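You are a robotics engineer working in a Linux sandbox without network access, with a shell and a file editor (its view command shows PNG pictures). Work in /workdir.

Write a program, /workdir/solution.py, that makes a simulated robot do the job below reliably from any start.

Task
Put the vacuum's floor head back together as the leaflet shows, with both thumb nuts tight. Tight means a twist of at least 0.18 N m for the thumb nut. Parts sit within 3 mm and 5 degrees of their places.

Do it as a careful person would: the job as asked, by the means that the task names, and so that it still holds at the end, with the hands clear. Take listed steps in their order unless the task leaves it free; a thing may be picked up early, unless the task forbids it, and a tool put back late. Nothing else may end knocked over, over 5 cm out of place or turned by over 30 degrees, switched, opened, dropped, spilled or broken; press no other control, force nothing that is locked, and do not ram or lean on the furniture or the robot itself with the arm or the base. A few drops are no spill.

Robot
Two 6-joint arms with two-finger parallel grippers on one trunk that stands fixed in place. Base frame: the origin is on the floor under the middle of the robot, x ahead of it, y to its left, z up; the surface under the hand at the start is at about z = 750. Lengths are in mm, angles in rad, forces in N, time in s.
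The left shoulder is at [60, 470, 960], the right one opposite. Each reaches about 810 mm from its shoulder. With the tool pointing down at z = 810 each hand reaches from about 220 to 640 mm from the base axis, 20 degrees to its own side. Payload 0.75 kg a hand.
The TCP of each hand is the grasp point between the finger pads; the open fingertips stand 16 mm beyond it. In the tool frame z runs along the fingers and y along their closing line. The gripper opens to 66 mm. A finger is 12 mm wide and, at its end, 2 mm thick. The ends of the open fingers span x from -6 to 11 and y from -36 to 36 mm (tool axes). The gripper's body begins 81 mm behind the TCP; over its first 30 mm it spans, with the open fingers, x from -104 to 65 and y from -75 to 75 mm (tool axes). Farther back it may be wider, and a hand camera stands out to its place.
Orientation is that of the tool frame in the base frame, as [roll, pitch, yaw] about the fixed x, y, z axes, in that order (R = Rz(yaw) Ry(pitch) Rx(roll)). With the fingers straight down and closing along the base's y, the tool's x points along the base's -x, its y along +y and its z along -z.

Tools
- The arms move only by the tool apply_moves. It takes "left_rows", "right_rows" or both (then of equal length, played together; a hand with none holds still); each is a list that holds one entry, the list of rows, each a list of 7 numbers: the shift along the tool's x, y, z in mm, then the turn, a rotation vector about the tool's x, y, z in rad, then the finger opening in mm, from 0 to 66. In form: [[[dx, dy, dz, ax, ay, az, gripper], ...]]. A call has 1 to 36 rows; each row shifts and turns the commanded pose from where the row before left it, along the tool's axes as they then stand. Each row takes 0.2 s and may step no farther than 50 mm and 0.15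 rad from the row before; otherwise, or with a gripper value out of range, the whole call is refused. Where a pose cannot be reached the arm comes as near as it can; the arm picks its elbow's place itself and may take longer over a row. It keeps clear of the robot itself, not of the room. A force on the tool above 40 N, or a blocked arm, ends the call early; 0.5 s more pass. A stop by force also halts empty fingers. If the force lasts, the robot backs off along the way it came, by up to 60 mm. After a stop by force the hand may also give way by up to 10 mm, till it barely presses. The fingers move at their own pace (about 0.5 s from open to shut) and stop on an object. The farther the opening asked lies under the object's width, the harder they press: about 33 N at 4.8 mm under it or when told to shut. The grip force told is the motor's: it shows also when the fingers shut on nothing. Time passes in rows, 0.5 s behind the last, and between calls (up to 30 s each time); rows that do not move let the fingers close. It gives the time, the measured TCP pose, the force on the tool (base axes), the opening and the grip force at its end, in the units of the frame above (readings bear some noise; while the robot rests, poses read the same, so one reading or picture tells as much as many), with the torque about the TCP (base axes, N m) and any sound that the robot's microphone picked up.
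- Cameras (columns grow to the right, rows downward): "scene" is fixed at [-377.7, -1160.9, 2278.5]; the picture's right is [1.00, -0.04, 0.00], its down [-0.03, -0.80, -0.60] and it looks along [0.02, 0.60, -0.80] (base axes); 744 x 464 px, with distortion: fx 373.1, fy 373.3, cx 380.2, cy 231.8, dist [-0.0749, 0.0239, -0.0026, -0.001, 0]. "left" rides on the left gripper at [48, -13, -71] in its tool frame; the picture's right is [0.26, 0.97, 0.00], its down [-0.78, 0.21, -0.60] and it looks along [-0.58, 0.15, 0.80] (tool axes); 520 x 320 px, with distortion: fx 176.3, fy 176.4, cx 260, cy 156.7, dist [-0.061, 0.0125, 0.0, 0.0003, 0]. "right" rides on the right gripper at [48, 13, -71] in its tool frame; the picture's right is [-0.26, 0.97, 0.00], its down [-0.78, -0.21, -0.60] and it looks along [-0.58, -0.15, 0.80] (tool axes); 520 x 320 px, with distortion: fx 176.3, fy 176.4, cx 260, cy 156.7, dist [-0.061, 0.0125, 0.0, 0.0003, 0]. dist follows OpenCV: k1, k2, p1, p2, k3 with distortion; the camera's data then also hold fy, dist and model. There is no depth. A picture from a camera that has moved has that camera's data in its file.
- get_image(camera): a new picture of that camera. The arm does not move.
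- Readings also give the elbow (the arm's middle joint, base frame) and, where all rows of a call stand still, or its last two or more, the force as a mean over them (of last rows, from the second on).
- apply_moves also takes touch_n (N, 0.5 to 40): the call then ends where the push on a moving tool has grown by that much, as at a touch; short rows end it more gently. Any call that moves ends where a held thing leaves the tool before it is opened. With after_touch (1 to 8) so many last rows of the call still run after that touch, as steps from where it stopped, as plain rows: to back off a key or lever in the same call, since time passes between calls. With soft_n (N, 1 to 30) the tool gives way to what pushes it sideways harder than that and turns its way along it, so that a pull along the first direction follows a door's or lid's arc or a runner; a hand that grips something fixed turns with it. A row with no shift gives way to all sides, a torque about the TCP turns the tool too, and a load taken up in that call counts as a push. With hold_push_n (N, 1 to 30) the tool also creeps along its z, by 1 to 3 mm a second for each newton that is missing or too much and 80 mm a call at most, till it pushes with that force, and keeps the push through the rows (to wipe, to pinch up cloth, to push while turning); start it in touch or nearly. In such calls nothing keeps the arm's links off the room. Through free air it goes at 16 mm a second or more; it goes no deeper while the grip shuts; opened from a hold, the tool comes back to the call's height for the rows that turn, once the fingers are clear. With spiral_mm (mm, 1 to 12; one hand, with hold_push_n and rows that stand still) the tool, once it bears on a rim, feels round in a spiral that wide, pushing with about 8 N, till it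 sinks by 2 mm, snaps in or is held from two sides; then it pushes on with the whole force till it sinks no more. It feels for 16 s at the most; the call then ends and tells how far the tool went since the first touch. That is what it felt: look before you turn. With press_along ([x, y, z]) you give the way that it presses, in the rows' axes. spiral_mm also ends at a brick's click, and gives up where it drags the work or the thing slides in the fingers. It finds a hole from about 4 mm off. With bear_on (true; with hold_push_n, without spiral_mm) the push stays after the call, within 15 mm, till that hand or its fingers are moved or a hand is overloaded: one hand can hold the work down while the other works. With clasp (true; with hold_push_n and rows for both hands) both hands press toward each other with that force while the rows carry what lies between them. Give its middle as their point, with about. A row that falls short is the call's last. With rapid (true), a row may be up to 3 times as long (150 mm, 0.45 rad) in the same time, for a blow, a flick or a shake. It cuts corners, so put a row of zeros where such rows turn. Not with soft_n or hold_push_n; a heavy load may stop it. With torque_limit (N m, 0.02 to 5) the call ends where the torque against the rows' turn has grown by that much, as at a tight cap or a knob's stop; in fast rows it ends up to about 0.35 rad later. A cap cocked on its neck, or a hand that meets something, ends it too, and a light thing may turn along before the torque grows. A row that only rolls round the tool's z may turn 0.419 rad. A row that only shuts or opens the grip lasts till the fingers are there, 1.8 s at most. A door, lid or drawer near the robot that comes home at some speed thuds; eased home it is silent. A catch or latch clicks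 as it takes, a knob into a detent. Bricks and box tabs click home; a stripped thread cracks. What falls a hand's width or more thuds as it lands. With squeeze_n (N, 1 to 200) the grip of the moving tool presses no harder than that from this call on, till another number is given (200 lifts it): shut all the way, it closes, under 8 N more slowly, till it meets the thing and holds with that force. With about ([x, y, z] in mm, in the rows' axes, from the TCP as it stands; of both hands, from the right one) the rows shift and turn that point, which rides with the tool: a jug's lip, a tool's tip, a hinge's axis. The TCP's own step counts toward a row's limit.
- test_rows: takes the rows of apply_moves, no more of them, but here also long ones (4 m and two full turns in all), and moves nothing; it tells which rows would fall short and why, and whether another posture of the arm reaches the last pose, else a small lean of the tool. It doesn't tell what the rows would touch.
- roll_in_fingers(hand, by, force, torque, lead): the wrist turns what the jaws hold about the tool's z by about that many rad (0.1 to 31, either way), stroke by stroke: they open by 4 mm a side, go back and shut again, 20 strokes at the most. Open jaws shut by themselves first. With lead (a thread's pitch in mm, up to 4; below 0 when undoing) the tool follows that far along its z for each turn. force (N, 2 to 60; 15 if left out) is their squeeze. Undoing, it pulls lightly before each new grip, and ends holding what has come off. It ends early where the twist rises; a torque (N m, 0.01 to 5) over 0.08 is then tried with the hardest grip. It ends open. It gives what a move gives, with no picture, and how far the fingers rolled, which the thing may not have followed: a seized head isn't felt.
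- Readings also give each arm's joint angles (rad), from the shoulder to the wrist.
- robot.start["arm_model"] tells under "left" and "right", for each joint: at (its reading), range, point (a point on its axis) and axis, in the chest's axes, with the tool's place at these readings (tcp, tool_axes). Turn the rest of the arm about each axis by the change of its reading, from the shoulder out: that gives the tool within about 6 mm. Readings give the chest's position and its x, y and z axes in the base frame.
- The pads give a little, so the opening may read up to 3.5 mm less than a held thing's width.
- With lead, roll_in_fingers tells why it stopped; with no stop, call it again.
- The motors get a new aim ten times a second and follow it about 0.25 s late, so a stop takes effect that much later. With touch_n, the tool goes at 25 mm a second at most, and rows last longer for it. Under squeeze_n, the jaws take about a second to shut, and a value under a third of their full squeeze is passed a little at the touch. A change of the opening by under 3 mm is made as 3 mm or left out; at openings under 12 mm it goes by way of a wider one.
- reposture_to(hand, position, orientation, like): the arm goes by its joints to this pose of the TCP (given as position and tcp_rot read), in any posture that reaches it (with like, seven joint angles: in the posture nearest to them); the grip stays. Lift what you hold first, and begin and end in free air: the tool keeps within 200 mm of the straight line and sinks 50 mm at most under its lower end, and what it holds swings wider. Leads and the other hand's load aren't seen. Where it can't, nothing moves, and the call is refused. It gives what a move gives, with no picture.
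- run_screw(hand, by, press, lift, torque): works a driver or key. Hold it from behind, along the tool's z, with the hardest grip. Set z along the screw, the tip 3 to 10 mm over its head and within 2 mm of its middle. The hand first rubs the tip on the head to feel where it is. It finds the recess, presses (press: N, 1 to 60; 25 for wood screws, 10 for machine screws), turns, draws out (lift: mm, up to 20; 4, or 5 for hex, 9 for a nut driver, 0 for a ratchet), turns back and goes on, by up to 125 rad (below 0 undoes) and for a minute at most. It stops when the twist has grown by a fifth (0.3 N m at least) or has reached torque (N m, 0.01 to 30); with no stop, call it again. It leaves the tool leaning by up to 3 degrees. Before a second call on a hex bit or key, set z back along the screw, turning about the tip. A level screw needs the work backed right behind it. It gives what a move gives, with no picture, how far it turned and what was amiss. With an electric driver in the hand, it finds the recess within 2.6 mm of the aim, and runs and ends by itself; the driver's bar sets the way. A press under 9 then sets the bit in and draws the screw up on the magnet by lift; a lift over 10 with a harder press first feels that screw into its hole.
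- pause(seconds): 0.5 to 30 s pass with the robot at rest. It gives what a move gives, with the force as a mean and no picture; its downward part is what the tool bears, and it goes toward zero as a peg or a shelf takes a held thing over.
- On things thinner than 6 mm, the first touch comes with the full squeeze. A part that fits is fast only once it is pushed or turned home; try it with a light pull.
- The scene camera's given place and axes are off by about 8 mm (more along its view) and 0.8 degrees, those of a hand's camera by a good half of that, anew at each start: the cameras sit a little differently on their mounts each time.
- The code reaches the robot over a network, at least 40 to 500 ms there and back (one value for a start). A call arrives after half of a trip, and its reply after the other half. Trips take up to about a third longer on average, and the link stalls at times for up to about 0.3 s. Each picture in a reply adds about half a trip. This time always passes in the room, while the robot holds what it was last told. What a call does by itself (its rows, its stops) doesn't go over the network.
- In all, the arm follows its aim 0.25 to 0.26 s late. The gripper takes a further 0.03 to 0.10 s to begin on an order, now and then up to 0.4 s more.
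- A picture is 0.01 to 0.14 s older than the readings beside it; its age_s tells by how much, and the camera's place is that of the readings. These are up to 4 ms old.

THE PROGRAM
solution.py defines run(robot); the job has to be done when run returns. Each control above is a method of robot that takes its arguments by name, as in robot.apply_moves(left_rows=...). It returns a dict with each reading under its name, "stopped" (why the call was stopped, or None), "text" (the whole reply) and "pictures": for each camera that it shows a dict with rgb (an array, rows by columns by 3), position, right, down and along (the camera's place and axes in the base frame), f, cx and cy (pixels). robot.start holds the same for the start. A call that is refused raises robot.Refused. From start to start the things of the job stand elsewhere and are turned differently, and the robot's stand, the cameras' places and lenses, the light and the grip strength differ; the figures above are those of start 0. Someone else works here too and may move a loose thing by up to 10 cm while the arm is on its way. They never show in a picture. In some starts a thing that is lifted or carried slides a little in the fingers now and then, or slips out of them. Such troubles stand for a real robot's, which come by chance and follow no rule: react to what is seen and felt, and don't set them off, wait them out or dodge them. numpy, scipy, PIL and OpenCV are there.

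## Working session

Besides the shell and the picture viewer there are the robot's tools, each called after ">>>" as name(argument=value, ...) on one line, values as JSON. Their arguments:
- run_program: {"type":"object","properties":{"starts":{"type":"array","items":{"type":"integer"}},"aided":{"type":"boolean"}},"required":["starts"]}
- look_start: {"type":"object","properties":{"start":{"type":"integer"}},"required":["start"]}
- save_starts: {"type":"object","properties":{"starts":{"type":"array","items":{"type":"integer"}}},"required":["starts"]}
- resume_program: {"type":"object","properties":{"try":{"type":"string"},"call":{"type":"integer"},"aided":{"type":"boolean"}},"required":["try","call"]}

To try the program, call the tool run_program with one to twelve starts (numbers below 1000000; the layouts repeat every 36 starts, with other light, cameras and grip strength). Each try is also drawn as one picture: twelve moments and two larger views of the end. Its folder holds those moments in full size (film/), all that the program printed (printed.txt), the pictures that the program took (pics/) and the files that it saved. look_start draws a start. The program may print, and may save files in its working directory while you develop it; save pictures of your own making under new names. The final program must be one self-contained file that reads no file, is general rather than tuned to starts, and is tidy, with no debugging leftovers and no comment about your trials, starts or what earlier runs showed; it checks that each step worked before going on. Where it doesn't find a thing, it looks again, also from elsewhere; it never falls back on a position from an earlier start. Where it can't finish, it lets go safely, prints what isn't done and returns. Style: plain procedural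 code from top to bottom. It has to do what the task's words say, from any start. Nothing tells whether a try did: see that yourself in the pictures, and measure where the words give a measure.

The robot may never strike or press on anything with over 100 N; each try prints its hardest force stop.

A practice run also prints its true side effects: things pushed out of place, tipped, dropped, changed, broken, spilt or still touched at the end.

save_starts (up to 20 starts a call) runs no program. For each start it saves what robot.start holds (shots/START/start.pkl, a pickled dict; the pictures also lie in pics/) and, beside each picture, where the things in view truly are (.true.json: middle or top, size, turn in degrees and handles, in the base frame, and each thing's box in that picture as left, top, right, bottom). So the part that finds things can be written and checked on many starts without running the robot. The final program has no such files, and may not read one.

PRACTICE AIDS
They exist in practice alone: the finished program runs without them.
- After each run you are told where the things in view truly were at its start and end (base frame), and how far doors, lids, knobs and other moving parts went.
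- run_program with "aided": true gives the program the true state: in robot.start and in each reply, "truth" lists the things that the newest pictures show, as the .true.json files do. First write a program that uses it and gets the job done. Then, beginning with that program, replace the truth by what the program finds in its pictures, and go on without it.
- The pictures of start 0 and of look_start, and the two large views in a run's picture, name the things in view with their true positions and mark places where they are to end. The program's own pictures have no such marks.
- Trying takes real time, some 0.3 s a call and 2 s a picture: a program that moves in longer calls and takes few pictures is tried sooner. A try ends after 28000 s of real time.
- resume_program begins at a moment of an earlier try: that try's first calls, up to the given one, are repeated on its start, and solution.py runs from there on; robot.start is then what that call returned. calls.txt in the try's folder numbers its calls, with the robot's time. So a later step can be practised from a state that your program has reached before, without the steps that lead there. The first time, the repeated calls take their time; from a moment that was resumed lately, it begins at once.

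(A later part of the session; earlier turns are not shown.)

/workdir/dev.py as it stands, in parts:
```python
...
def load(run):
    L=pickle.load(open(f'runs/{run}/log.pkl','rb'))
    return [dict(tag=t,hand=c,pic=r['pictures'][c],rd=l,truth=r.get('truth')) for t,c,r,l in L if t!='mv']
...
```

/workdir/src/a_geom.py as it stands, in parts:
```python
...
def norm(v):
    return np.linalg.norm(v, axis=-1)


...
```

>>> run_program(starts=[2,5,10,17], aided=true)

```text
start 2: the program ran to its end; ended at 147 s after 85 calls; force stops 0; side effects: none; picture: runs/016_start2/film.png
truly, at the start (base frame, mm): bearing block middle [341.0, 284.0, 777.0], turned -90.0 degrees; small wheel middle [409.0, -262.0, 779.0], turned 46.0 degrees; bearing block middle [282.0, 94.0, 768.0], turned 12.0 degrees; small wheel middle [344.0, -390.0, 779.0], turned 57.0 degrees; brush roller middle [460.0, 235.0, 775.0], turned 178.0 degrees; sole plate middle [572.0, -345.0, 772.0], turned -109.0 degrees; thumb nut middle [358.0, -190.0, 765.0], turned -143.0 degrees; thumb nut middle [318.0, -308.0, 765.0], turned -152.0 degrees; floor head housing middle [484.0, -50.0, 781.0], turned -90.0 degrees; vacuum repair board middle [485.0, -50.0, 764.0], turned -90.0 degrees
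truly, at the end (base frame, mm): bearing block middle [341.0, 284.0, 777.0], turned -90.0 degrees; small wheel middle [409.0, -262.0, 779.0], turned 46.0 degrees; bearing block middle [282.0, 94.0, 768.0], turned 12.0 degrees; small wheel middle [344.0, -390.0, 779.0], turned 57.0 degrees; brush roller middle [460.0, 235.0, 775.0], turned 178.0 degrees; sole plate middle [572.0, -345.0, 772.0], turned -109.0 degrees; thumb nut middle [358.0, -190.0, 765.0], turned -143.0 degrees; thumb nut middle [318.0, -308.0, 765.0], turned -152.0 degrees; floor head housing middle [484.0, -50.0, 781.0], turned -90.0 degrees; vacuum repair board middle [485.0, -50.0, 764.0], turned -90.0 degrees; floor head leaflet middle [794.0, -104.0, 883.0], turned -87.0 degrees
left [490.86 -47.98 759.21   0.01] [  1.    -5.46  10.52  10.41 -25.72  -9.9 ] [4.65 0.91 0.82] 11111111
right [492.35 -44.68 759.32   0.01] [-10.26   3.   -14.11  48.51 -27.75  12.28] [-4.9  -7.17  8.38] 1111111111111111

start 5: the program ran to its end; ended at 160 s after 84 calls; force stops 0; side effects: none; picture: runs/016_start5/film.png
truly, at the start (base frame, mm): bearing block middle [331.0, 259.0, 777.0], turned 29.0 degrees; small wheel middle [624.0, -260.0, 779.0], turned 165.0 degrees; bearing block middle [334.0, 101.0, 777.0], turned 29.0 degrees; small wheel middle [411.0, -172.0, 779.0], turned 33.0 degrees; brush roller middle [519.0, 425.0, 775.0], turned 134.0 degrees; sole plate middle [530.0, -245.0, 774.0], turned -90.0 degrees; thumb nut middle [300.0, -347.0, 765.0], turned 138.0 degrees; thumb nut middle [289.0, -285.0, 761.0], turned 151.0 degrees; floor head housing middle [484.0, 50.0, 781.0], turned -90.0 degrees; vacuum repair board middle [485.0, 50.0, 764.0], turned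 -90.0 degrees
truly, at the end (base frame, mm): bearing block middle [331.0, 259.0, 777.0], turned 29.0 degrees; small wheel middle [624.0, -260.0, 779.0], turned 165.0 degrees; bearing block middle [334.0, 101.0, 777.0], turned 29.0 degrees; small wheel middle [411.0, -172.0, 779.0], turned 33.0 degrees; brush roller middle [519.0, 425.0, 775.0], turned 134.0 degrees; sole plate middle [530.0, -245.0, 774.0], turned -90.0 degrees; thumb nut middle [300.0, -347.0, 765.0], turned 138.0 degrees; thumb nut middle [289.0, -285.0, 761.0], turned 151.0 degrees; floor head housing middle [484.0, 50.0, 781.0], turned -90.0 degrees; vacuum repair board middle [485.0, 50.0, 764.0], turned -90.0 degrees
left [482.93  39.62 757.35  -0.01] [  3.23   1.33  -0.67 -64.71 -37.2  -60.51] [ 1.37 -1.44  2.2 ] 11111111
right [490.42  48.61 757.33  -0.  ] [-3.25  6.95 -8.56 -2.91 -7.59  3.99] [ 1.28 -2.17 10.57] 1111111111111111

start 10: the program ran to its end; ended at 150 s after 84 calls; force stops 0; side effects: none; picture: runs/016_start10/film.png
truly, at the start (base frame, mm): bearing block middle [359.0, 286.0, 777.0], turned -168.0 degrees; small wheel middle [309.0, -390.0, 779.0], turned -117.0 degrees; bearing block middle [310.0, 78.0, 777.0], turned 147.0 degrees; small wheel middle [356.0, -455.0, 779.0], turned -1.0 degrees; brush roller middle [380.0, 295.0, 775.0], turned 102.0 degrees; sole plate middle [530.0, -345.0, 774.0], turned -90.0 degrees; thumb nut middle [621.0, -208.0, 765.0], turned 9.0 degrees; thumb nut middle [616.0, -157.0, 765.0], turned 29.0 degrees; floor head housing middle [484.0, -50.0, 781.0], turned -90.0 degrees; vacuum repair board middle [485.0, -50.0, 764.0], turned -90.0 degrees
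truly, at the end (base frame, mm): bearing block middle [359.0, 286.0, 777.0], turned -168.0 degrees; small wheel middle [309.0, -390.0, 779.0], turned -117.0 degrees; bearing block middle [310.0, 78.0, 777.0], turned 147.0 degrees; small wheel middle [356.0, -455.0, 779.0], turned -1.0 degrees; brush roller middle [380.0, 295.0, 775.0], turned 102.0 degrees; sole plate middle [530.0, -345.0, 774.0], turned -90.0 degrees; thumb nut middle [621.0, -208.0, 765.0], turned 9.0 degrees; thumb nut middle [616.0, -157.0, 765.0], turned 29.0 degrees; floor head housing middle [484.0, -50.0, 781.0], turned -90.0 degrees; vacuum repair board middle [485.0, -50.0, 764.0], turned -90.0 degrees; floor head leaflet middle [797.0, -141.0, 883.0], turned -94.0 degrees
left [490.48 -63.91 757.99  -0.02] [  6.3   13.85 -21.06 -75.64 -45.06 -66.99] [0.57 3.05 5.5 ] 11111111
right [492.71 -55.35 758.42  -0.02] [-25.99  -7.18  14.19  32.61 -22.25  -8.44] [-1.   -1.38 -0.53] 1111111111111111

start 17: the program ran to its end; ended at 146 s after 84 calls; force stops 0; side effects: none; picture: runs/016_start17/film.png
truly, at the start (base frame, mm): bearing block middle [403.0, 13.0, 777.0], turned -155.0 degrees; small wheel middle [428.0, 151.0, 779.0], turned 42.0 degrees; bearing block middle [471.0, 277.0, 777.0], turned -16.0 degrees; small wheel middle [412.0, -268.0, 779.0], turned -6.0 degrees; brush roller middle [624.0, 402.0, 775.0], turned -18.0 degrees; sole plate middle [630.0, -195.0, 774.0], turned -90.0 degrees; thumb nut middle [499.0, -236.0, 765.0], turned 73.0 degrees; thumb nut middle [719.0, -157.0, 765.0], turned 109.0 degrees; floor head housing middle [584.0, 100.0, 781.0], turned -90.0 degrees; vacuum repair board middle [585.0, 100.0, 764.0], turned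 -90.0 degrees
truly, at the end (base frame, mm): bearing block middle [403.0, 13.0, 777.0], turned -155.0 degrees; small wheel middle [428.0, 151.0, 779.0], turned 42.0 degrees; small wheel middle [412.0, -268.0, 779.0], turned -6.0 degrees; brush roller middle [624.0, 402.0, 775.0], turned -18.0 degrees; sole plate middle [630.0, -195.0, 774.0], turned -90.0 degrees; thumb nut middle [499.0, -236.0, 765.0], turned 73.0 degrees; thumb nut middle [719.0, -157.0, 765.0], turned 109.0 degrees; floor head housing middle [584.0, 100.0, 781.0], turned -90.0 degrees; vacuum repair board middle [585.0, 100.0, 764.0], turned -90.0 degrees
left [590.99 103.61 757.37   0.01] [ 19.3   -2.03   5.14 -22.51 -14.72  86.05] [ 0.44 -3.91 -9.48] 11111111
right [585.47  97.23 757.44  -0.  ] [-7.72  0.38  2.03  1.38 17.07 58.03] [-0.7   1.81  3.02] 1111111111111111
```

```bash
cd /workdir && python - <<'E'
import pickle,glob,numpy as np
np.set_printoptions(precision=2, suppress=True, linewidth=220)
R=[]
for d in sorted(glob.glob('runs/01[6-9]*')): R+=pickle.load(open(d+'/keep.pkl','rb')).get('R',[])
for k in (0,1):
    A=np.array([r for kk,r in R if kk==k]); print(k); print(np.c_[np.linalg.norm(A[:,:,:2],axis=2),A[:,1:,2],np.linalg.norm(A[:,-1,3:5],axis=1)*1000,A[:,-1,5]*1000])
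E
```

```text
0
[[ 0.63  0.59  0.46  1.6   1.05  1.17  0.03  0.48  1.06  0.57 -0.72  0.46  3.74]
 [ 2.43  1.81  1.77  1.18  2.51  1.29  0.43  3.22 -3.86  0.31  2.6   8.45 -2.79]
 [ 5.15  2.26  0.86  1.2   2.88  1.93  0.14 -0.6  -0.1   2.4  -0.88  4.5   0.05]
 [ 4.34  0.58  0.63  0.23  0.72  2.09 -1.17  0.53 -0.57  0.62  0.87 13.59  7.72]
 [ 4.54  1.15  1.66  1.41  0.74  2.32  2.11 -2.16 -1.74  1.73  0.88  6.84 -4.93]
 [ 3.68  1.59  1.75  0.72  0.7   0.64 -1.41 -0.54 -0.54  0.16  0.26  2.31  3.89]
 [ 2.44  0.91  0.51  0.12  3.53  2.12 -1.24 -0.94  0.48  3.95  1.06  5.95 -0.48]
 [ 3.83  2.21  2.14  3.23  2.34  2.74  1.23 -2.36 -1.11  2.1   0.36 10.67 -1.73]
 [ 3.51  2.19  0.4   0.42  0.88  0.66  0.01  1.94 -1.72 -0.92  1.18 11.97  2.44]
 [ 1.83  0.46  1.3   0.85  1.63  0.33 -1.   -0.28  0.54  0.86 -0.65  5.4  -2.41]
 [ 2.06  1.35  0.3   0.45  0.73  0.88 -0.62  0.88  0.09  2.48 -2.43 15.65 -2.6 ]
 [ 2.08  1.27  0.77  0.65  0.46  0.43 -1.09 -0.18 -0.46  0.64  1.03  4.48 -1.34]]
1
[[ 2.63  1.45  0.79  1.08  1.34  0.11  0.06  0.21 -0.81  0.7   0.01  9.39  2.48]
 [ 1.35  1.4   0.14  0.56  0.14  0.25 -1.95  1.31 -0.71  0.38  0.59 26.36  9.46]
 [ 0.9   2.2   1.45  0.57  0.34  0.34  0.45 -0.57 -0.58 -0.59 -0.59  6.1  -3.02]
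 [ 2.43  0.34  0.35  2.49  0.95  1.52  0.62  0.49 -1.71  0.92  1.4   8.35 -8.08]
 [ 3.2   0.39  0.21  1.05  3.66  0.78  0.82 -0.08 -0.37  1.89 -0.31  9.66  3.39]
 [ 4.47  2.37  4.28  0.37  0.37  0.34 -0.83 -3.83  0.56  0.56  1.06  4.86 -4.3 ]
 [ 1.05  0.71  1.3   1.41  0.24  0.7  -0.4   0.76  0.54 -0.98  0.92 10.16  6.78]
 [ 3.29  0.44  3.18  0.66  0.65  1.04 -2.21 -2.39  0.75  1.05  1.38  4.9   9.05]
 [ 3.56  1.54  1.47  0.53  1.    2.19 -0.05 -1.58 -0.07  0.03  0.08  8.14 -3.9 ]
 [ 3.74  1.21  2.27  0.34  0.34  1.5  -0.11 -1.89 -0.08 -0.08  1.92  7.43  0.12]
 [ 1.24  0.55  0.2   0.35  0.57  2.23 -1.02 -0.11  0.61  0.72  0.54 18.03 -5.12]
 [ 1.57  0.89  0.75  0.67  0.17  0.29 -0.13 -0.21 -0.8   0.11  1.01  7.33 -9.59]]
```

```bash
cd /workdir && ls && cat mk && cat src/a_geom.py src/b_move.py
```

```text
base.py
c008.pkl
c008b.pkl
dev.py
f1.pkl
f1.py
grid0.py
mdl0.py
mk
mont.py
old
pics
plot.py
runs
shots
sol.py
solution.py
src
start0
t2.py
t3.py
t4.py
tab.py
x1.py
x2.py
#!/bin/bash
cd /workdir; cat src/[a-z]_*.py > sol.py; cat sol.py src/hook.py "$@" > solution.py; python -c "import solution"
"""Puts the vacuum's floor head together: bearing blocks, brush roller, wheels, sole plate, thumb nuts.

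All places are in the board's frame: its origin is the middle of the mat, x points away from the
robot, z up. The hand cameras find themselves from the mat's printed grid, which also calibrates
the arms. Parts are found by colour and measured by fitting their edges. Lengths are in mm.
"""
from types import SimpleNamespace

import cv2
import numpy as np
from scipy.optimize import least_squares
from scipy.spatial import cKDTree
from scipy.spatial.transform import Rotation

S = SimpleNamespace()  # what the program knows as it runs
HANDS = ("left", "right")
SIDE = {"left": 1, "right": -1}
OTHER = {"left": "right", "right": "left"}
X, Y, Z = np.eye(3)


class Trouble(Exception):
    """A step cannot be finished."""


# ---------------------------------------------------------------- poses (4 x 4 matrices)

def turn(vector):
    return cv2.Rodrigues(np.array(vector, float))[0]


def turn_of(R):
    return Rotation.from_matrix(R[:3, :3]).as_rotvec()


def pose(place=(0, 0, 0), R=np.eye(3)):
    T = np.eye(4)
    T[:3, :3], T[:3, 3] = R[:3, :3], place
    return T


def flat(x, y, z=0, yaw=0):
    return pose((x, y, z), turn(yaw * Z))


def inv(T):
    return pose(-T[:3, :3].T @ T[:3, 3], T[:3, :3].T)


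def carry(T, points):
    return np.asarray(points, float) @ T[:3, :3].T + T[:3, 3]


def nudge(T, step):
    """T shifted by step[:3] and turned about its own origin by step[3:], in the outer axes."""
    return pose(T[:3, 3] + step[:3], turn(step[3:]) @ T[:3, :3])


def gap(A, B):
    """The step that nudges A onto B."""
    return np.r_[B[:3, 3] - A[:3, 3], turn_of(B[:3, :3] @ A[:3, :3].T)]


def shifted(T, by):
    return pose(T[:3, 3] + by, T)


def norm(v):
    return np.linalg.norm(v, axis=-1)


def unit(v):
    return v / np.maximum(norm(v), 1e-9)[..., None]


def wrap(angle, period=2 * np.pi):
    return (angle + period / 2) % period - period / 2


def heading(v):
    return np.arctan2(v[1], v[0])


# ---------------------------------------------------------------- the arms

SHOULDER = {hand: np.array([60., 470 * SIDE[hand], 960]) for hand in HANDS}
UPPER_ARM, FOREARM, WRIST = np.array([59.55, 0, 300]), 300., 199.75
TIP = pose((3.5, 0, 16))  # the middle between the fingertips, in the tool's frame
DOWN = np.diag([-1., 1, -1])
LOWEST = np.array([-2.6, -1.6, .36, -1.9, .25, -3.0])
HIGHEST = np.array([2.6, 1.17, 2.9, 1.9, 2.15, 3.0])
FRICTION = np.array([4.5, 11, 6, 3, 4, 4]) / 1000  # by how much a moving joint trails its command


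def forward(hand, q):
    """The TCP's pose in the base frame at the joint angles q."""
    waist = turn(q[0] * Z)
    forearm = waist @ turn((q[1] + q[2] - np.pi / 2) * Y)
    wrist = SHOULDER[hand] + waist @ turn(q[1] * Y) @ UPPER_ARM + FOREARM * forearm[:, 0]
    R = forearm @ turn(q[3] * X) @ turn(q[4] * Y) @ turn(q[5] * X) @ turn(np.pi / 2 * Y)
    return pose(wrist + WRIST * R[:, 2], R)


def backward(hand, T):
    """The joint angles for a pose of the TCP in the base frame; a stretched arm beyond its reach."""
    d = T[:3, 3] - WRIST * T[:3, 2] - SHOULDER[hand]
    upper, crank = norm(UPPER_ARM), np.arctan2(UPPER_ARM[0], UPPER_ARM[2])
    span = min(norm(d), upper + FOREARM - 1e-3)
    waist = heading(d)
    shoulder = (np.arctan2(norm(d[:2]), d[2]) - crank
                - np.arccos((upper ** 2 + span ** 2 - FOREARM ** 2) / (2 * upper * span)))
    elbow = np.pi + crank - np.arccos((upper ** 2 + FOREARM ** 2 - span ** 2) / (2 * upper * FOREARM))
    M = (turn(waist * Z) @ turn((shoulder + elbow - np.pi / 2) * Y)).T @ T[:3, :3] @ turn(-np.pi / 2 * Y)
    return np.array([waist, shoulder, elbow, np.arctan2(M[1, 0], -M[2, 0]),
                     np.arccos(np.clip(M[0, 0], -1, 1)), np.arctan2(M[0, 1], M[0, 2])])


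# S.cal holds the board's x, y, z and yaw in the base frame, then for each hand the errors of its
# six joint readings and of its camera's mount. S.cov is the covariance of all these.
OFFSETS = {"left": slice(4, 10), "right": slice(16, 22)}
MOUNT = {"left": slice(10, 16), "right": slice(22, 28)}


def tip_at(hand, q=None, cal=None):
    """Where the fingertips truly are over the board when the joints read q."""
    q, cal = S.q[hand] if q is None else q, S.cal if cal is None else cal
    return inv(flat(*cal[:4])) @ forward(hand, q + cal[OFFSETS[hand]]) @ TIP


def joints_for(hand, T):
    return backward(hand, flat(*S.cal[:4]) @ T @ inv(TIP)) - S.cal[OFFSETS[hand]]


def reaches(hand, *poses):
    angles = np.array([joints_for(hand, T) for T in poses])
    both = np.r_[angles, angles + S.cal[OFFSETS[hand]]]
    return bool(np.all(both > LOWEST) and np.all(both < HIGHEST))


def mount(hand, cal=None):
    """The camera's pose in the frame of the fingertips."""
    return nudge(S.mount[hand], (S.cal if cal is None else cal)[MOUNT[hand]])


def downward(place, yaw=0., lean=(0, 0, 0)):
    """A pose of the fingertips; at yaw 0 they close along y and the camera is on the robot's side."""
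    return pose(place, turn(lean) @ turn(yaw * Z) @ DOWN)


def outward(hand, place):
    """The axis about which the tool leans so that its tips reach farther toward place."""
    return np.cross(unit((place - carry(inv(flat(*S.cal[:4])), SHOULDER[hand])) * [1, 1, 0]), Z)


# ---------------------------------------------------------------- moving

def read(reply):
    S.reply = reply
    for hand in HANDS:
        R = Rotation.from_euler("xyz", reply[hand + "_tcp_rot"]).as_matrix()
        S.q[hand] = backward(hand, pose(reply[hand + "_position"], R))
        S.width[hand] = reply[hand + "_grip_width"]


def play(hand, aims, rest=2, **options):
    """Commands the joint angles in aims, a row each. True if the call ran to its end."""
    poses = [forward(hand, q) for q in [S.aim[hand], *aims]]
    steps = [inv(A) @ B for A, B in zip(poses, poses[1:])] + [np.eye(4)] * rest
    rows = [[*map(float, T[:3, 3]), *map(float, turn_of(T)), float(S.grip[hand])] for T in steps]
    for first in range(0, len(rows), 36):
        reply = S.robot.apply_moves(**{hand + "_rows": [rows[first:first + 36]]}, **options)
        read(reply)
        if reply["stopped"] or "out of reach" in reply["text"]:
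            S.aim[hand] = S.q[hand].copy()
            return False
    S.aim[hand] = aims[-1] if len(aims) else S.aim[hand]
    return True


def line(hand, q0, q1, speed):
    """Joint angles, a row apart, that take the wrist along a straight line, easing in and out."""
    A, B = forward(hand, q0), forward(hand, q1)
    wrists = [T[:3, 3] - WRIST * T[:3, 2] for T in (A, B)]
    length = max(norm(B[:3, 3] - A[:3, 3]), norm(wrists[1] - wrists[0]))
    count = int(max(length / (speed * .2), np.abs(q1 - q0).sum() / .4, norm(gap(A, B)[3:]) / .08,
                    abs(q1[5] - q0[5]) / .07)) + 1
    path = []
    for t in np.arange(1, count + 1) / count:
        t -= .4 * np.sin(2 * np.pi * t) / (2 * np.pi)
        axis = unit(A[:3, 2] + t * (B[:3, 2] - A[:3, 2]))
        across = unit(np.cross(axis, A[:3, 0] if abs(axis @ A[:3, 0]) < .9 else A[:3, 1]))
        R = np.c_[across, np.cross(axis, across), axis]
        q = backward(hand, pose(wrists[0] + t * (wrists[1] - wrists[0]) + WRIST * axis, R))
        path.append(np.r_[q[:5], q0[5] + t * (q1[5] - q0[5])])
    return path


def follow(hand, path, free=True, **options):
    """Takes the joints along path, leading each one by its friction in the way that it moves."""
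    lead, at, aims = S.aim[hand] - S.q[hand], S.q[hand], []
    for q in path:
        moves = np.abs(q - at) > .0008
        lead, at = np.where(moves, FRICTION * np.sign(q - at), lead), np.where(moves, q, at)
        aims.append(at + lead)
    done = play(hand, aims, **options)
    if done and free:
        S.aim[hand] = S.q[hand] + lead
    return done


def glide(hand, *poses, speed=140, **options):
    """Moves the fingertips through the poses in straight lines."""
    if not reaches(hand, poses[-1]):
        raise Trouble(f"the {hand} arm cannot reach far enough")
    path = [S.q[hand]]
    for T in poses:
        path += line(hand, path[-1], joints_for(hand, T), speed)
    return follow(hand, path[1:], **options)


def creep(hand, place, height_matters=.3):
    """One small shift of the command, chosen so that the joints' friction leaves the tips at place."""
    q, now, lead = S.q[hand], tip_at(hand), S.aim[hand] - S.q[hand]
    J = np.array([gap(now, tip_at(hand, q + 1e-4 * e)) / 1e-4 for e in np.eye(6)])
    wanted, best = place - now[:3, 3], place - now[:3, 3]
    for spacing in (1, .2):
        shifts = best + spacing * np.mgrid[-8:9, -8:9, -8:9].reshape(3, -1).T
        pull = lead + shifts @ np.linalg.inv(J)[:3]
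        motion = (pull - np.clip(pull, -FRICTION, FRICTION)) @ J
        best = shifts[np.argmin((((motion[:, :3] - wanted) * [1, 1, height_matters]) ** 2).sum(1)
                                + (25 * norm(motion[:, 3:])) ** 2 + .004 * norm(shifts - wanted) ** 2)]
    start, shift = forward(hand, S.aim[hand]), turn(S.cal[3] * Z) @ best
    count = int(norm(shift) / 3) + 2
    done = play(hand, [backward(hand, shifted(start, shift * (i + 1) / count)) for i in range(count)], rest=1)
    moved = S.q[hand] - q
    S.aim[hand] = S.q[hand] + np.where(np.abs(moved) > .003, FRICTION * np.sign(moved),
                                       np.clip(S.aim[hand] - S.q[hand], -FRICTION, FRICTION))
    return done


def jaws(hand, width, **options):
    S.grip[hand] = width
    play(hand, [], rest=4, **options)
    return S.width[hand]


def raised(hand, T, height):
    """T lifted to at least that height, drawn in toward the shoulder as far as the reach needs."""
    T = shifted(T, Z * max(0, height - T[2, 3]))
    for _ in range(30):
        if reaches(hand, T):
            break
        T = shifted(T, 4 * np.cross(outward(hand, T[:3, 3]), Z))
    return T


def travel(hand, T, height=85):
    """Takes the fingertips to T over everything that stands on the board."""
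    if S.out != hand:
        park(OTHER[hand])
        S.out = hand
    now = tip_at(hand)
    stops = [raised(hand, P, height) for P in (now, T) if P[2, 3] < height - 5]
    if norm(gap(now, T)[:2]) < 25 and norm(gap(now, T)[3:]) < .3:
        stops = []
    if not glide(hand, *stops, T):
        raise Trouble(f"the {hand} arm was stopped on its way")


def park(hand):
    """Takes a hand out of the other's way, over its own end of the board."""
    now = tip_at(hand)
    T = inv(flat(*S.cal[:4])) @ downward((330, 400 * SIDE[hand], 960))
    if norm(gap(now, T)[:3]) > 40:
        glide(hand, raised(hand, now, 110), T)
```

```bash
cd /workdir && cat src/c_cam.py src/d_find.py src/hook.py x1.py
```

```text
# ---------------------------------------------------------------- the hand cameras

def project(view, points, cam=None):
    """The pixels at which points are seen."""
    cam = view.cam if cam is None else cam
    p = (points - cam[:3, 3]) @ cam[:3, :3]
    x, y = p[..., 0] / np.maximum(p[..., 2], .01), p[..., 1] / np.maximum(p[..., 2], .01)
    k, r2 = view.dist, np.minimum(x * x + y * y, 5)
    radial = 1 + r2 * (k[0] + r2 * (k[1] + r2 * k[4]))
    x, y = np.clip(x, -20, 20), np.clip(y, -20, 20)
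    u = x * radial + 2 * k[2] * x * y + k[3] * (r2 + 2 * np.minimum(x * x, 5))
    v = y * radial + 2 * k[3] * x * y + k[2] * (r2 + 2 * np.minimum(y * y, 5))
    return np.stack([view.K[0, 2] + view.K[0, 0] * u, view.K[1, 2] + view.K[1, 1] * v], -1)


def rays(view, pixels):
    """The directions of pixels in the camera's axes, with z = 1."""
    xy = cv2.undistortPointsIter(np.array(pixels, float).reshape(-1, 1, 2), view.K, view.dist,
                                 None, None, (3, 20, 1e-6)).reshape(-1, 2)
    return np.c_[xy, np.ones(len(xy))]


def sample(image, pixels, outside=None):
    """The image's values at any array of pixels."""
    row = np.asarray(pixels, np.float32).reshape(-1, 2)
    padded = np.r_[row, np.zeros((256 - len(row) % 256, 2), np.float32)].reshape(-1, 256, 2)
    border = dict(borderMode=cv2.BORDER_REPLICATE) if outside is None else dict(borderValue=outside)
    values = cv2.remap(image, padded, None, cv2.INTER_LINEAR, **border)
    return values.reshape(-1, *image.shape[2:])[:len(row)].reshape(*np.shape(pixels)[:-1], *image.shape[2:])


def outline(view, bodies, cam=None):
    """A picture that is 1 where any of the convex bodies, each given by its corners, is seen."""
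    cam = view.cam if cam is None else cam
    image = np.zeros(view.rgb.shape[:2], np.uint8)
    for corners in bodies:
        i, j = np.triu_indices(len(corners), 1)
        t = np.linspace(0, 1, 9 if len(corners) < 30 else 3)[:, None, None]
        points = (corners[i] + t * (corners[j] - corners[i])).reshape(-1, 3)
        points = points[(points - cam[:3, 3]) @ cam[:3, 2] > 3]
        if len(points):
            hull = cv2.convexHull(np.round(project(view, points, cam) * 8).astype(np.int32))
            cv2.fillConvexPoly(image, hull, 1, shift=3)
    return image


# One finger about the middle of its tip, y outward: a wedge and the knuckle below the camera.
FINGER = [np.array([(-4.5, 0, 0), (5, 0, 0), (-4.5, 2, 0), (5, 2, 0), (-29, 7, -66), (-29, 28, -66),
                    (16, 26, -56), (15, 5, -52), (16, 9, -91), (-24, 9, -91), (16, 30, -91)], float),
          np.array([(16 + 8.5 * np.cos(a), y, -67 + 8.5 * np.sin(a))
                    for a in np.arange(10) * np.pi / 5 for y in (7, 27)])]
# Its three straight edges against the background, each with a direction that leaves the finger.
FINGER_EDGES = [((5.1, 2.1, 0), (11.2, 15.5, -31), X, 14), ((-4.5, 0, 0), (-25.35, 5.7, -56), -X, 14),
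                ((2.7, 0, 0), (-2.1, 0, 0), Z, 4)]


def fingers(width):
    return [(corners + [0, width / 2, 0]) * [1, side, 1] for side in (1, -1) for corners in FINGER]


def find_mount(hand, views):
    """Measures how the camera sits on its mount from the open fingers in its pictures."""
    grey = cv2.GaussianBlur(np.mean([v.rgb.mean(2) for v in views], 0).astype(np.float32), (0, 0), .7)
    points, along, away = [], [], []
    for side in (1, -1):
        for a, b, out, count in FINGER_EDGES:
            a, b = [(np.array(p) + [0, S.width[hand] / 2, 0]) * [1, side, 1] for p in (a, b)]
            points += [a + t * (b - a) for t in np.linspace(.08, 1, count)]
            along, away = along + [unit(b - a)] * count, away + [out] * count
    points, view = np.array(points), views[0]

    def seen(error, shift=0):
        return project(view, points + shift, nudge(S.mount[hand], error))

    error = np.zeros(6)
    normal = unit((seen(error, .2 * np.array(along)) - seen(error))[:, ::-1] * [1, -1])
    normal *= np.sign(((seen(error, .2 * np.array(away)) - seen(error)) * normal).sum(1))[:, None]
    shifts = np.mgrid[-15:16, -15:16, -15:16].reshape(3, -1).T
    pixels, shade = seen(error, -shifts[:, None]), np.log(grey + 15)
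    contrast = sample(shade, pixels + 1.5 * normal) - sample(shade, pixels - 1.5 * normal)
    error[:3] = shifts[np.clip(contrast, -.5, .7).mean(1).argmax()]
    spread = np.array([4, 4, 4, .006, .006, .006])
    for reach in (3, 2, 1.5):
        steps = np.arange(-reach - 1, reach + 1.01, .125)
        profile = sample(grey, seen(error)[:, None] + steps[:, None] * normal[:, None])
        rise = profile[:, 16:] - profile[:, :-16]
        found = seen(error) + steps[8 + rise.argmax(1), None] * normal
        weight = np.clip(rise.max(1) / 15, 0, 1) / .4
        fit = least_squares(lambda e: np.r_[((seen(e) - found) * normal).sum(1) * weight, e / spread],
                            error, x_scale=spread, loss="cauchy")
        error = fit.x
    part = MOUNT[hand]
    S.cal[part], S.cov[part], S.cov[:, part] = error, 0, 0
    S.cov[part, part] = np.linalg.inv(fit.jac.T @ fit.jac + np.diag(spread ** -2.) / 2)


def grid_marks(view):
    """Points on thin light lines: their rays, and the normals of the planes in which the lines lie."""
    rgb = cv2.GaussianBlur(view.rgb, (0, 0), 1.1)
    g = np.log(rgb.mean(2) + 20)
    gx, gy = cv2.Sobel(g, -1, 1, 0, ksize=1) / 2, cv2.Sobel(g, -1, 0, 1, ksize=1) / 2
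    xx, yy = cv2.Sobel(g, -1, 2, 0, ksize=1), cv2.Sobel(g, -1, 0, 2, ksize=1)
    xy = cv2.Sobel(g, -1, 1, 1, ksize=3) / 4
    ridge = np.hypot((xx - yy) / 2, xy) - (xx + yy) / 2
    angle = np.arctan2(2 * xy, xx - yy) / 2 + np.pi / 2
    off = (gx * np.cos(angle) + gy * np.sin(angle)) / np.maximum(ridge, 1e-6)
    ok = (ridge > .003) & (np.abs(off) < .6) & (rgb[..., 2] > .75 * rgb[..., 0]) & (rgb.mean(2) > 18)
    ok &= view.free > 0
    across = np.c_[np.cos(angle[ok]), np.sin(angle[ok])]
    p = np.argwhere(ok)[:, ::-1] + off[ok][:, None] * across
    one, two = sample(g, p + 4 * across), sample(g, p - 4 * across)
    height = sample(g, p) - (one + two) / 2
    ok = (np.abs(one - two) < .15) & (height > .01) & (height < .45)
    p, across = p[ok], across[ok]
    if len(p) < 30:
        return np.zeros((0, 3)), np.zeros((0, 3))
    distance, j = cKDTree(p).query(p, 24, distance_upper_bound=8)
    j = np.minimum(j, len(p) - 1)
    d = p[j] - p[:, None]
    mates = (np.isfinite(distance) & (np.abs((across[j] * across[:, None]).sum(2)) > .9)
             & (np.abs((d * across[:, None]).sum(2)) < 1 + .25 * np.minimum(distance, 8)))[..., None]
    count = mates.sum(1, keepdims=True)
    d = (d - (d * mates).sum(1, keepdims=True) / count) * mates
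    spread, axes = np.linalg.eigh(np.einsum("nki,nkj->nij", d, d) / count)
    ok = (count.ravel() >= 10) & (spread[:, 0] < .12) & (spread[:, 1] > 10)
    if not ok.any():
        return np.zeros((0, 3)), np.zeros((0, 3))
    ray = rays(view, p[ok])
    return ray, unit(np.cross(ray, rays(view, p[ok] + axes[ok][:, :, 1])))


def fit_grid(view, cam, rough):
    """The camera's pose by the 50 mm grid near the guess cam, and its information matrix; or None."""
    ray, plane = grid_marks(view)
    place, R = cam[:3, 3].copy(), cam[:3, :3]
    steep = unit(ray) @ R[2] < -.35
    ray, plane = ray[steep], plane[steep]
    if len(ray) < 60:
        return None
    for scale in (.12, .08, .05, .04, .03, .02, .02) if rough else (None,):
        normal = plane @ R.T
        axis = (np.abs(normal[:, 1]) < np.abs(normal[:, 0])).astype(int)
        miss = (normal * np.eye(3)[axis]).sum(1)
        if scale:
            J = np.cross(normal, np.eye(3)[axis])
            JW = J.T / (1 + (miss / scale) ** 2) ** 2
            R = turn(-np.linalg.solve(JW @ J + .3 * np.eye(3), JW @ miss)) @ R
    ray, axis = ray[np.abs(miss) < .06], axis[np.abs(miss) < .06]
    along, across = np.eye(3)[axis], np.eye(3)[1 - axis]
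    if rough:
        d = ray @ R.T
        slope, heights = -(d * across).sum(1) / d[:, 2], place[2] + np.arange(-45, 45, .5)
        waves = np.exp(2j * np.pi * heights[:, None] * slope / 50) / (1 + slope ** 2) @ across[:, :2]
        best = np.abs(waves).sum(1).argmax()
        place = np.r_[place[:2] + wrap(-np.angle(waves[best]) * 25 / np.pi - place[:2], 50), heights[best]]
    floor = np.diag([.01] * 3 + [1000] * 3)
    for scale in (5, 3, 2, 1.5, 1, .7, .5, .5, .5):
        d = ray @ R.T
        hit = place - d * place[2] / d[:, 2:]
        normal = np.cross(hit - across * wrap(hit, 50) - place, along)
        size = norm((normal @ R)[:, :2]) / view.K[0, 0]
        miss = (normal * d).sum(1) / size
        J = np.c_[np.cross(d, along), np.cross(d, normal)] / size[:, None]
        JW = J.T / (1 + (miss / scale) ** 2) ** 2
        step = -np.linalg.solve(JW @ J + floor, JW @ miss)
        place, R = place + step[:3], turn(step[3:]) @ R
    good = (np.abs(miss) < .8).sum()
    return (pose(place, R), JW @ J + floor / 100) if good >= max(60, .45 * len(miss)) else None


def camera_at(hand, q, cal):
    return tip_at(hand, q, cal) @ mount(hand, cal)


def camera_slopes(hand, q, cal):
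    """How the camera's pose changes with each number of the calibration."""
    cam, J = camera_at(hand, q, cal), np.zeros((6, len(cal)))
    for i in np.r_[0:4, OFFSETS[hand], MOUNT[hand]]:
        J[:, i] = gap(cam, camera_at(hand, q, cal + 1e-4 * np.eye(len(cal))[i])) / 1e-4
    return J


def learn(view, cam, information):
    """Updates the calibration (a Kalman filter) with one measured pose of a camera."""
    noise = np.linalg.inv(information) + np.diag([.1 ** 2] * 3 + [.0004 ** 2] * 3)
    cal = S.cal
    for _ in range(3):
        J = camera_slopes(view.hand, view.q, cal)
        gain = S.cov @ J.T @ np.linalg.inv(J @ S.cov @ J.T + noise)
        cal = S.cal + gain @ (gap(camera_at(view.hand, view.q, cal), cam) + J @ (cal - S.cal))
    S.cal, S.cov = cal, S.cov - gain @ J @ S.cov
    S.cov = (S.cov + S.cov.T) / 2


def loosen_board(by):
    """Lets the calibration expect that the board has moved by about so much."""
    S.cov[:4, :4] += np.diag([by, by, 0, by / 400]) ** 2


def camera_of(picture):
    u, _, v = np.linalg.svd(np.array([picture["right"], picture["down"], picture["along"]]).T)
    return pose(picture["position"], u @ v)


def photograph(hand):
    picture = S.robot.get_image(camera=hand)["pictures"][hand]
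    K = np.array([[picture["f"], 0, picture["cx"]], [0, picture.get("fy", picture["f"]), picture["cy"]], [0, 0, 1]])
    q = backward(hand, camera_of(picture) @ inv(TIP @ S.mount[hand]))
    return SimpleNamespace(hand=hand, q=q, K=K, dist=np.array(picture.get("dist", [0] * 5), float),
                           rgb=picture["rgb"].astype(np.float32), width=S.width[hand])


def mask_fingers(view):
    covered = cv2.dilate(outline(view, fingers(view.width), mount(view.hand)), np.ones((5, 5), np.uint8))
    view.free = np.pad(1 - covered[3:-3, 3:-3], 3).astype(np.float32)


def look(hand):
    """Takes a picture and finds where over the board the camera was."""
    view = photograph(hand)
    mask_fingers(view)
    joints, moved = OFFSETS[hand], np.minimum(np.abs(view.q - S.looked[hand]), .5)
    S.cov[joints, joints] += np.diag(.0005 ** 2 + (.002 * moved) ** 2)
    S.looked[hand] = view.q
    loosen_board(.15)
    guess, J = camera_at(hand, view.q, S.cal), camera_slopes(hand, view.q, S.cal)
    doubt = np.sqrt(np.trace((J @ S.cov @ J.T)[:3, :3]))
    found = fit_grid(view, guess, rough=doubt > 3)
    if found is None and doubt <= 3:
        found = fit_grid(view, guess, rough=True)
    if found is not None:
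        miss = gap(guess, found[0])
        if miss @ np.linalg.solve(J @ S.cov @ J.T + np.linalg.inv(found[1]), miss) > 40:
            loosen_board(norm(miss[:2]))
        learn(view, *found)
    view.located = found is not None
    view.cam = camera_at(hand, view.q, S.cal)
    view.tip = view.cam @ inv(mount(hand))
    return view


def vantage(hand, place, distance, yaw=0., pixel_row=-.5, tilt=0.):
    """The pose from which the camera sees place over the fingertips, as steeply as the arm can."""
    eye = mount(hand) @ pose(distance * unit(np.array([0, pixel_row, 1])))
    for lean in np.radians(np.arange(0, 50, 4)):
        T = downward((0, 0, 0), yaw, (lean + tilt) * outward(hand, np.array(place, float)))
        T = shifted(T, place - (T @ eye)[:3, 3])
        if reaches(hand, T):
            return T
    return None


# ---------------------------------------------------------------- finding the board

def find_board(hand):
    """Finds the grid, and by the red housing which of its crossings is the board's middle."""
    views = []
    for x, y, yaw in ((420, 170, 0), (440, 130, .5), (440, 220, -.4), (480, 200, 1.2), (380, 120, -.8)):
        travel(hand, inv(flat(*S.cal[:4])) @ downward((x, y * SIDE[hand], 975), yaw * SIDE[hand], -.25 * Y))
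        views.append(photograph(hand))
        if len(views) < 2:
            continue
        find_mount(hand, views)
        for view in views:
            mask_fingers(view)
            found = fit_grid(view, camera_at(hand, view.q, S.cal), rough=True)
            if found is None:
                continue
            view.cam = found[0]
            red = (view.rgb[..., 0] > 2 * view.rgb[..., 1:].max(2) + 10).astype(np.float32)
            points = np.mgrid[-130:71:5, -165:166:5, 33:34].reshape(3, -1).T
            inside = (np.abs(points[:, 0] + 30) < 60) & (np.abs(points[:, 1]) < 125)
            cells = 50 * np.mgrid[-4:5, -4:5, 0:1].reshape(3, -1).T
            pixels = project(view, points + cells[:, None])
            scores = (sample(view.free, pixels, 0) * (2 * sample(red, pixels) - 1)) @ np.where(inside, 1, -1)
            scores += sample(view.free * red, pixels, 0) @ inside - sample(view.free * (1 - red), pixels, 0) @ ~inside
            second, best = np.sort(scores)[-2:]
            if best > 400 and best - second > 100:
                learn(view, shifted(found[0], -cells[scores.argmax()]), found[1])
                S.looked[hand] = view.q
                return
    raise Trouble("the board with the housing was not found")


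def survey(hand):
    """Pictures of one hand's half of the board, from above."""
    side, views = SIDE[hand], []
    for x, y, yaw in ((170, 230, 0), (70, 230, 0), (-50, 230, 0), (-170, 230, 0),
                      (0, 420, -1.57), (0, 300, -1.57), (0, 170, -1.57), (0, 40, -1.57)):
        T = vantage(hand, (x, y * side, 0), 290, yaw * side)
        if T is not None:
            travel(hand, T)
            views.append(look(hand))
    return views


def begin(robot):
    S.robot, S.out = robot, None
    S.q, S.width, S.grip = {}, {}, {hand: 66 for hand in HANDS}
    read(robot.start)
    S.aim, S.looked = dict(S.q), dict(S.q)
    S.mount = {hand: inv(forward(hand, S.q[hand]) @ TIP) @ camera_of(robot.start["pictures"][hand]) for hand in HANDS}
    S.cal = np.r_[520, 0, 759, np.zeros(25)]
    S.cov = np.diag(np.r_[150, 150, 2, .05, np.tile([.025] * 6 + [4] * 3 + [.006] * 3, 2)] ** 2)


# ---- dev only
import pickle, time, traceback, os
np.set_printoptions(precision=2, suppress=True, linewidth=220)
LOG=[]
class Spy:
    def __init__(s,r): s.r=r; s.start=r.start; s.Refused=r.Refused; s.n=0; LOG.append(('start',{},r.start))
    def __getattr__(s,name):
        def f(**kw):
            out=getattr(s.r,name)(**kw); s.n+=1; LOG.append((name,kw,out))
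            if name!='get_image':
                ex=' | '.join(l for l in out['text'].split('\n') if not l.startswith(('left_','right_','chest','clock','stops so far')) and 'joints allow' not in l)
                if ex: print(f'   [{s.n}] {name}:',ex[:VERB])
            return out
        return f
VERB=260
KEEP={}
def dump():
    pickle.dump(LOG,open('log.pkl','wb')); pickle.dump(KEEP,open('keep.pkl','wb'))
def truth(cam='scene'):
    r=S.robot.get_image(camera=cam); T=r.get('truth') or []
    return T['things'] if isinstance(T,dict) else T
def run(robot):
    begin(Spy(robot))
    try:
        V=[]
        for h in HANDS:
            find_board(h); V+=survey(h); print(h,S.cal[:4],S.cal[OFFSETS[h]]*1000,S.cal[MOUNT[h]][:3],''.join(str(int(v.located)) for v in V))
        KEEP['views']=[{**v.__dict__,'rgb':v.rgb.astype(np.uint8),'free':v.free.astype(np.uint8)} for v in V]; KEEP['cal']=S.cal; KEEP['mount']=S.mount
        rng=np.random.default_rng(int(S.cal[4]*1e6)%1000); R=KEEP['R']=[]
        for k in range(MOTION):
                T=inv(flat(*S.cal[:4]))@downward((rng.uniform(380,440),-rng.uniform(60,200),759+65),rng.uniform(-1,1))
                travel(h,shifted(T,20*Z)); row=[gap(tip_at(h),T)]
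                for dz in (10,4,0,0,0):
                    G=shifted(T,dz*Z)
                    if k%2: creep(h,G[:3,3])
                    else: glide(h,G if norm(gap(tip_at(h),G)[3:])>.012 else pose(G[:3,3],tip_at(h)),speed=25)
                    row.append(gap(tip_at(h),G))
                R.append((k%2,row)); travel(h,shifted(T,[-30,-60,40]))
    except Exception: traceback.print_exc(file=__import__('sys').stdout)
    dump()
MOTION=6
```

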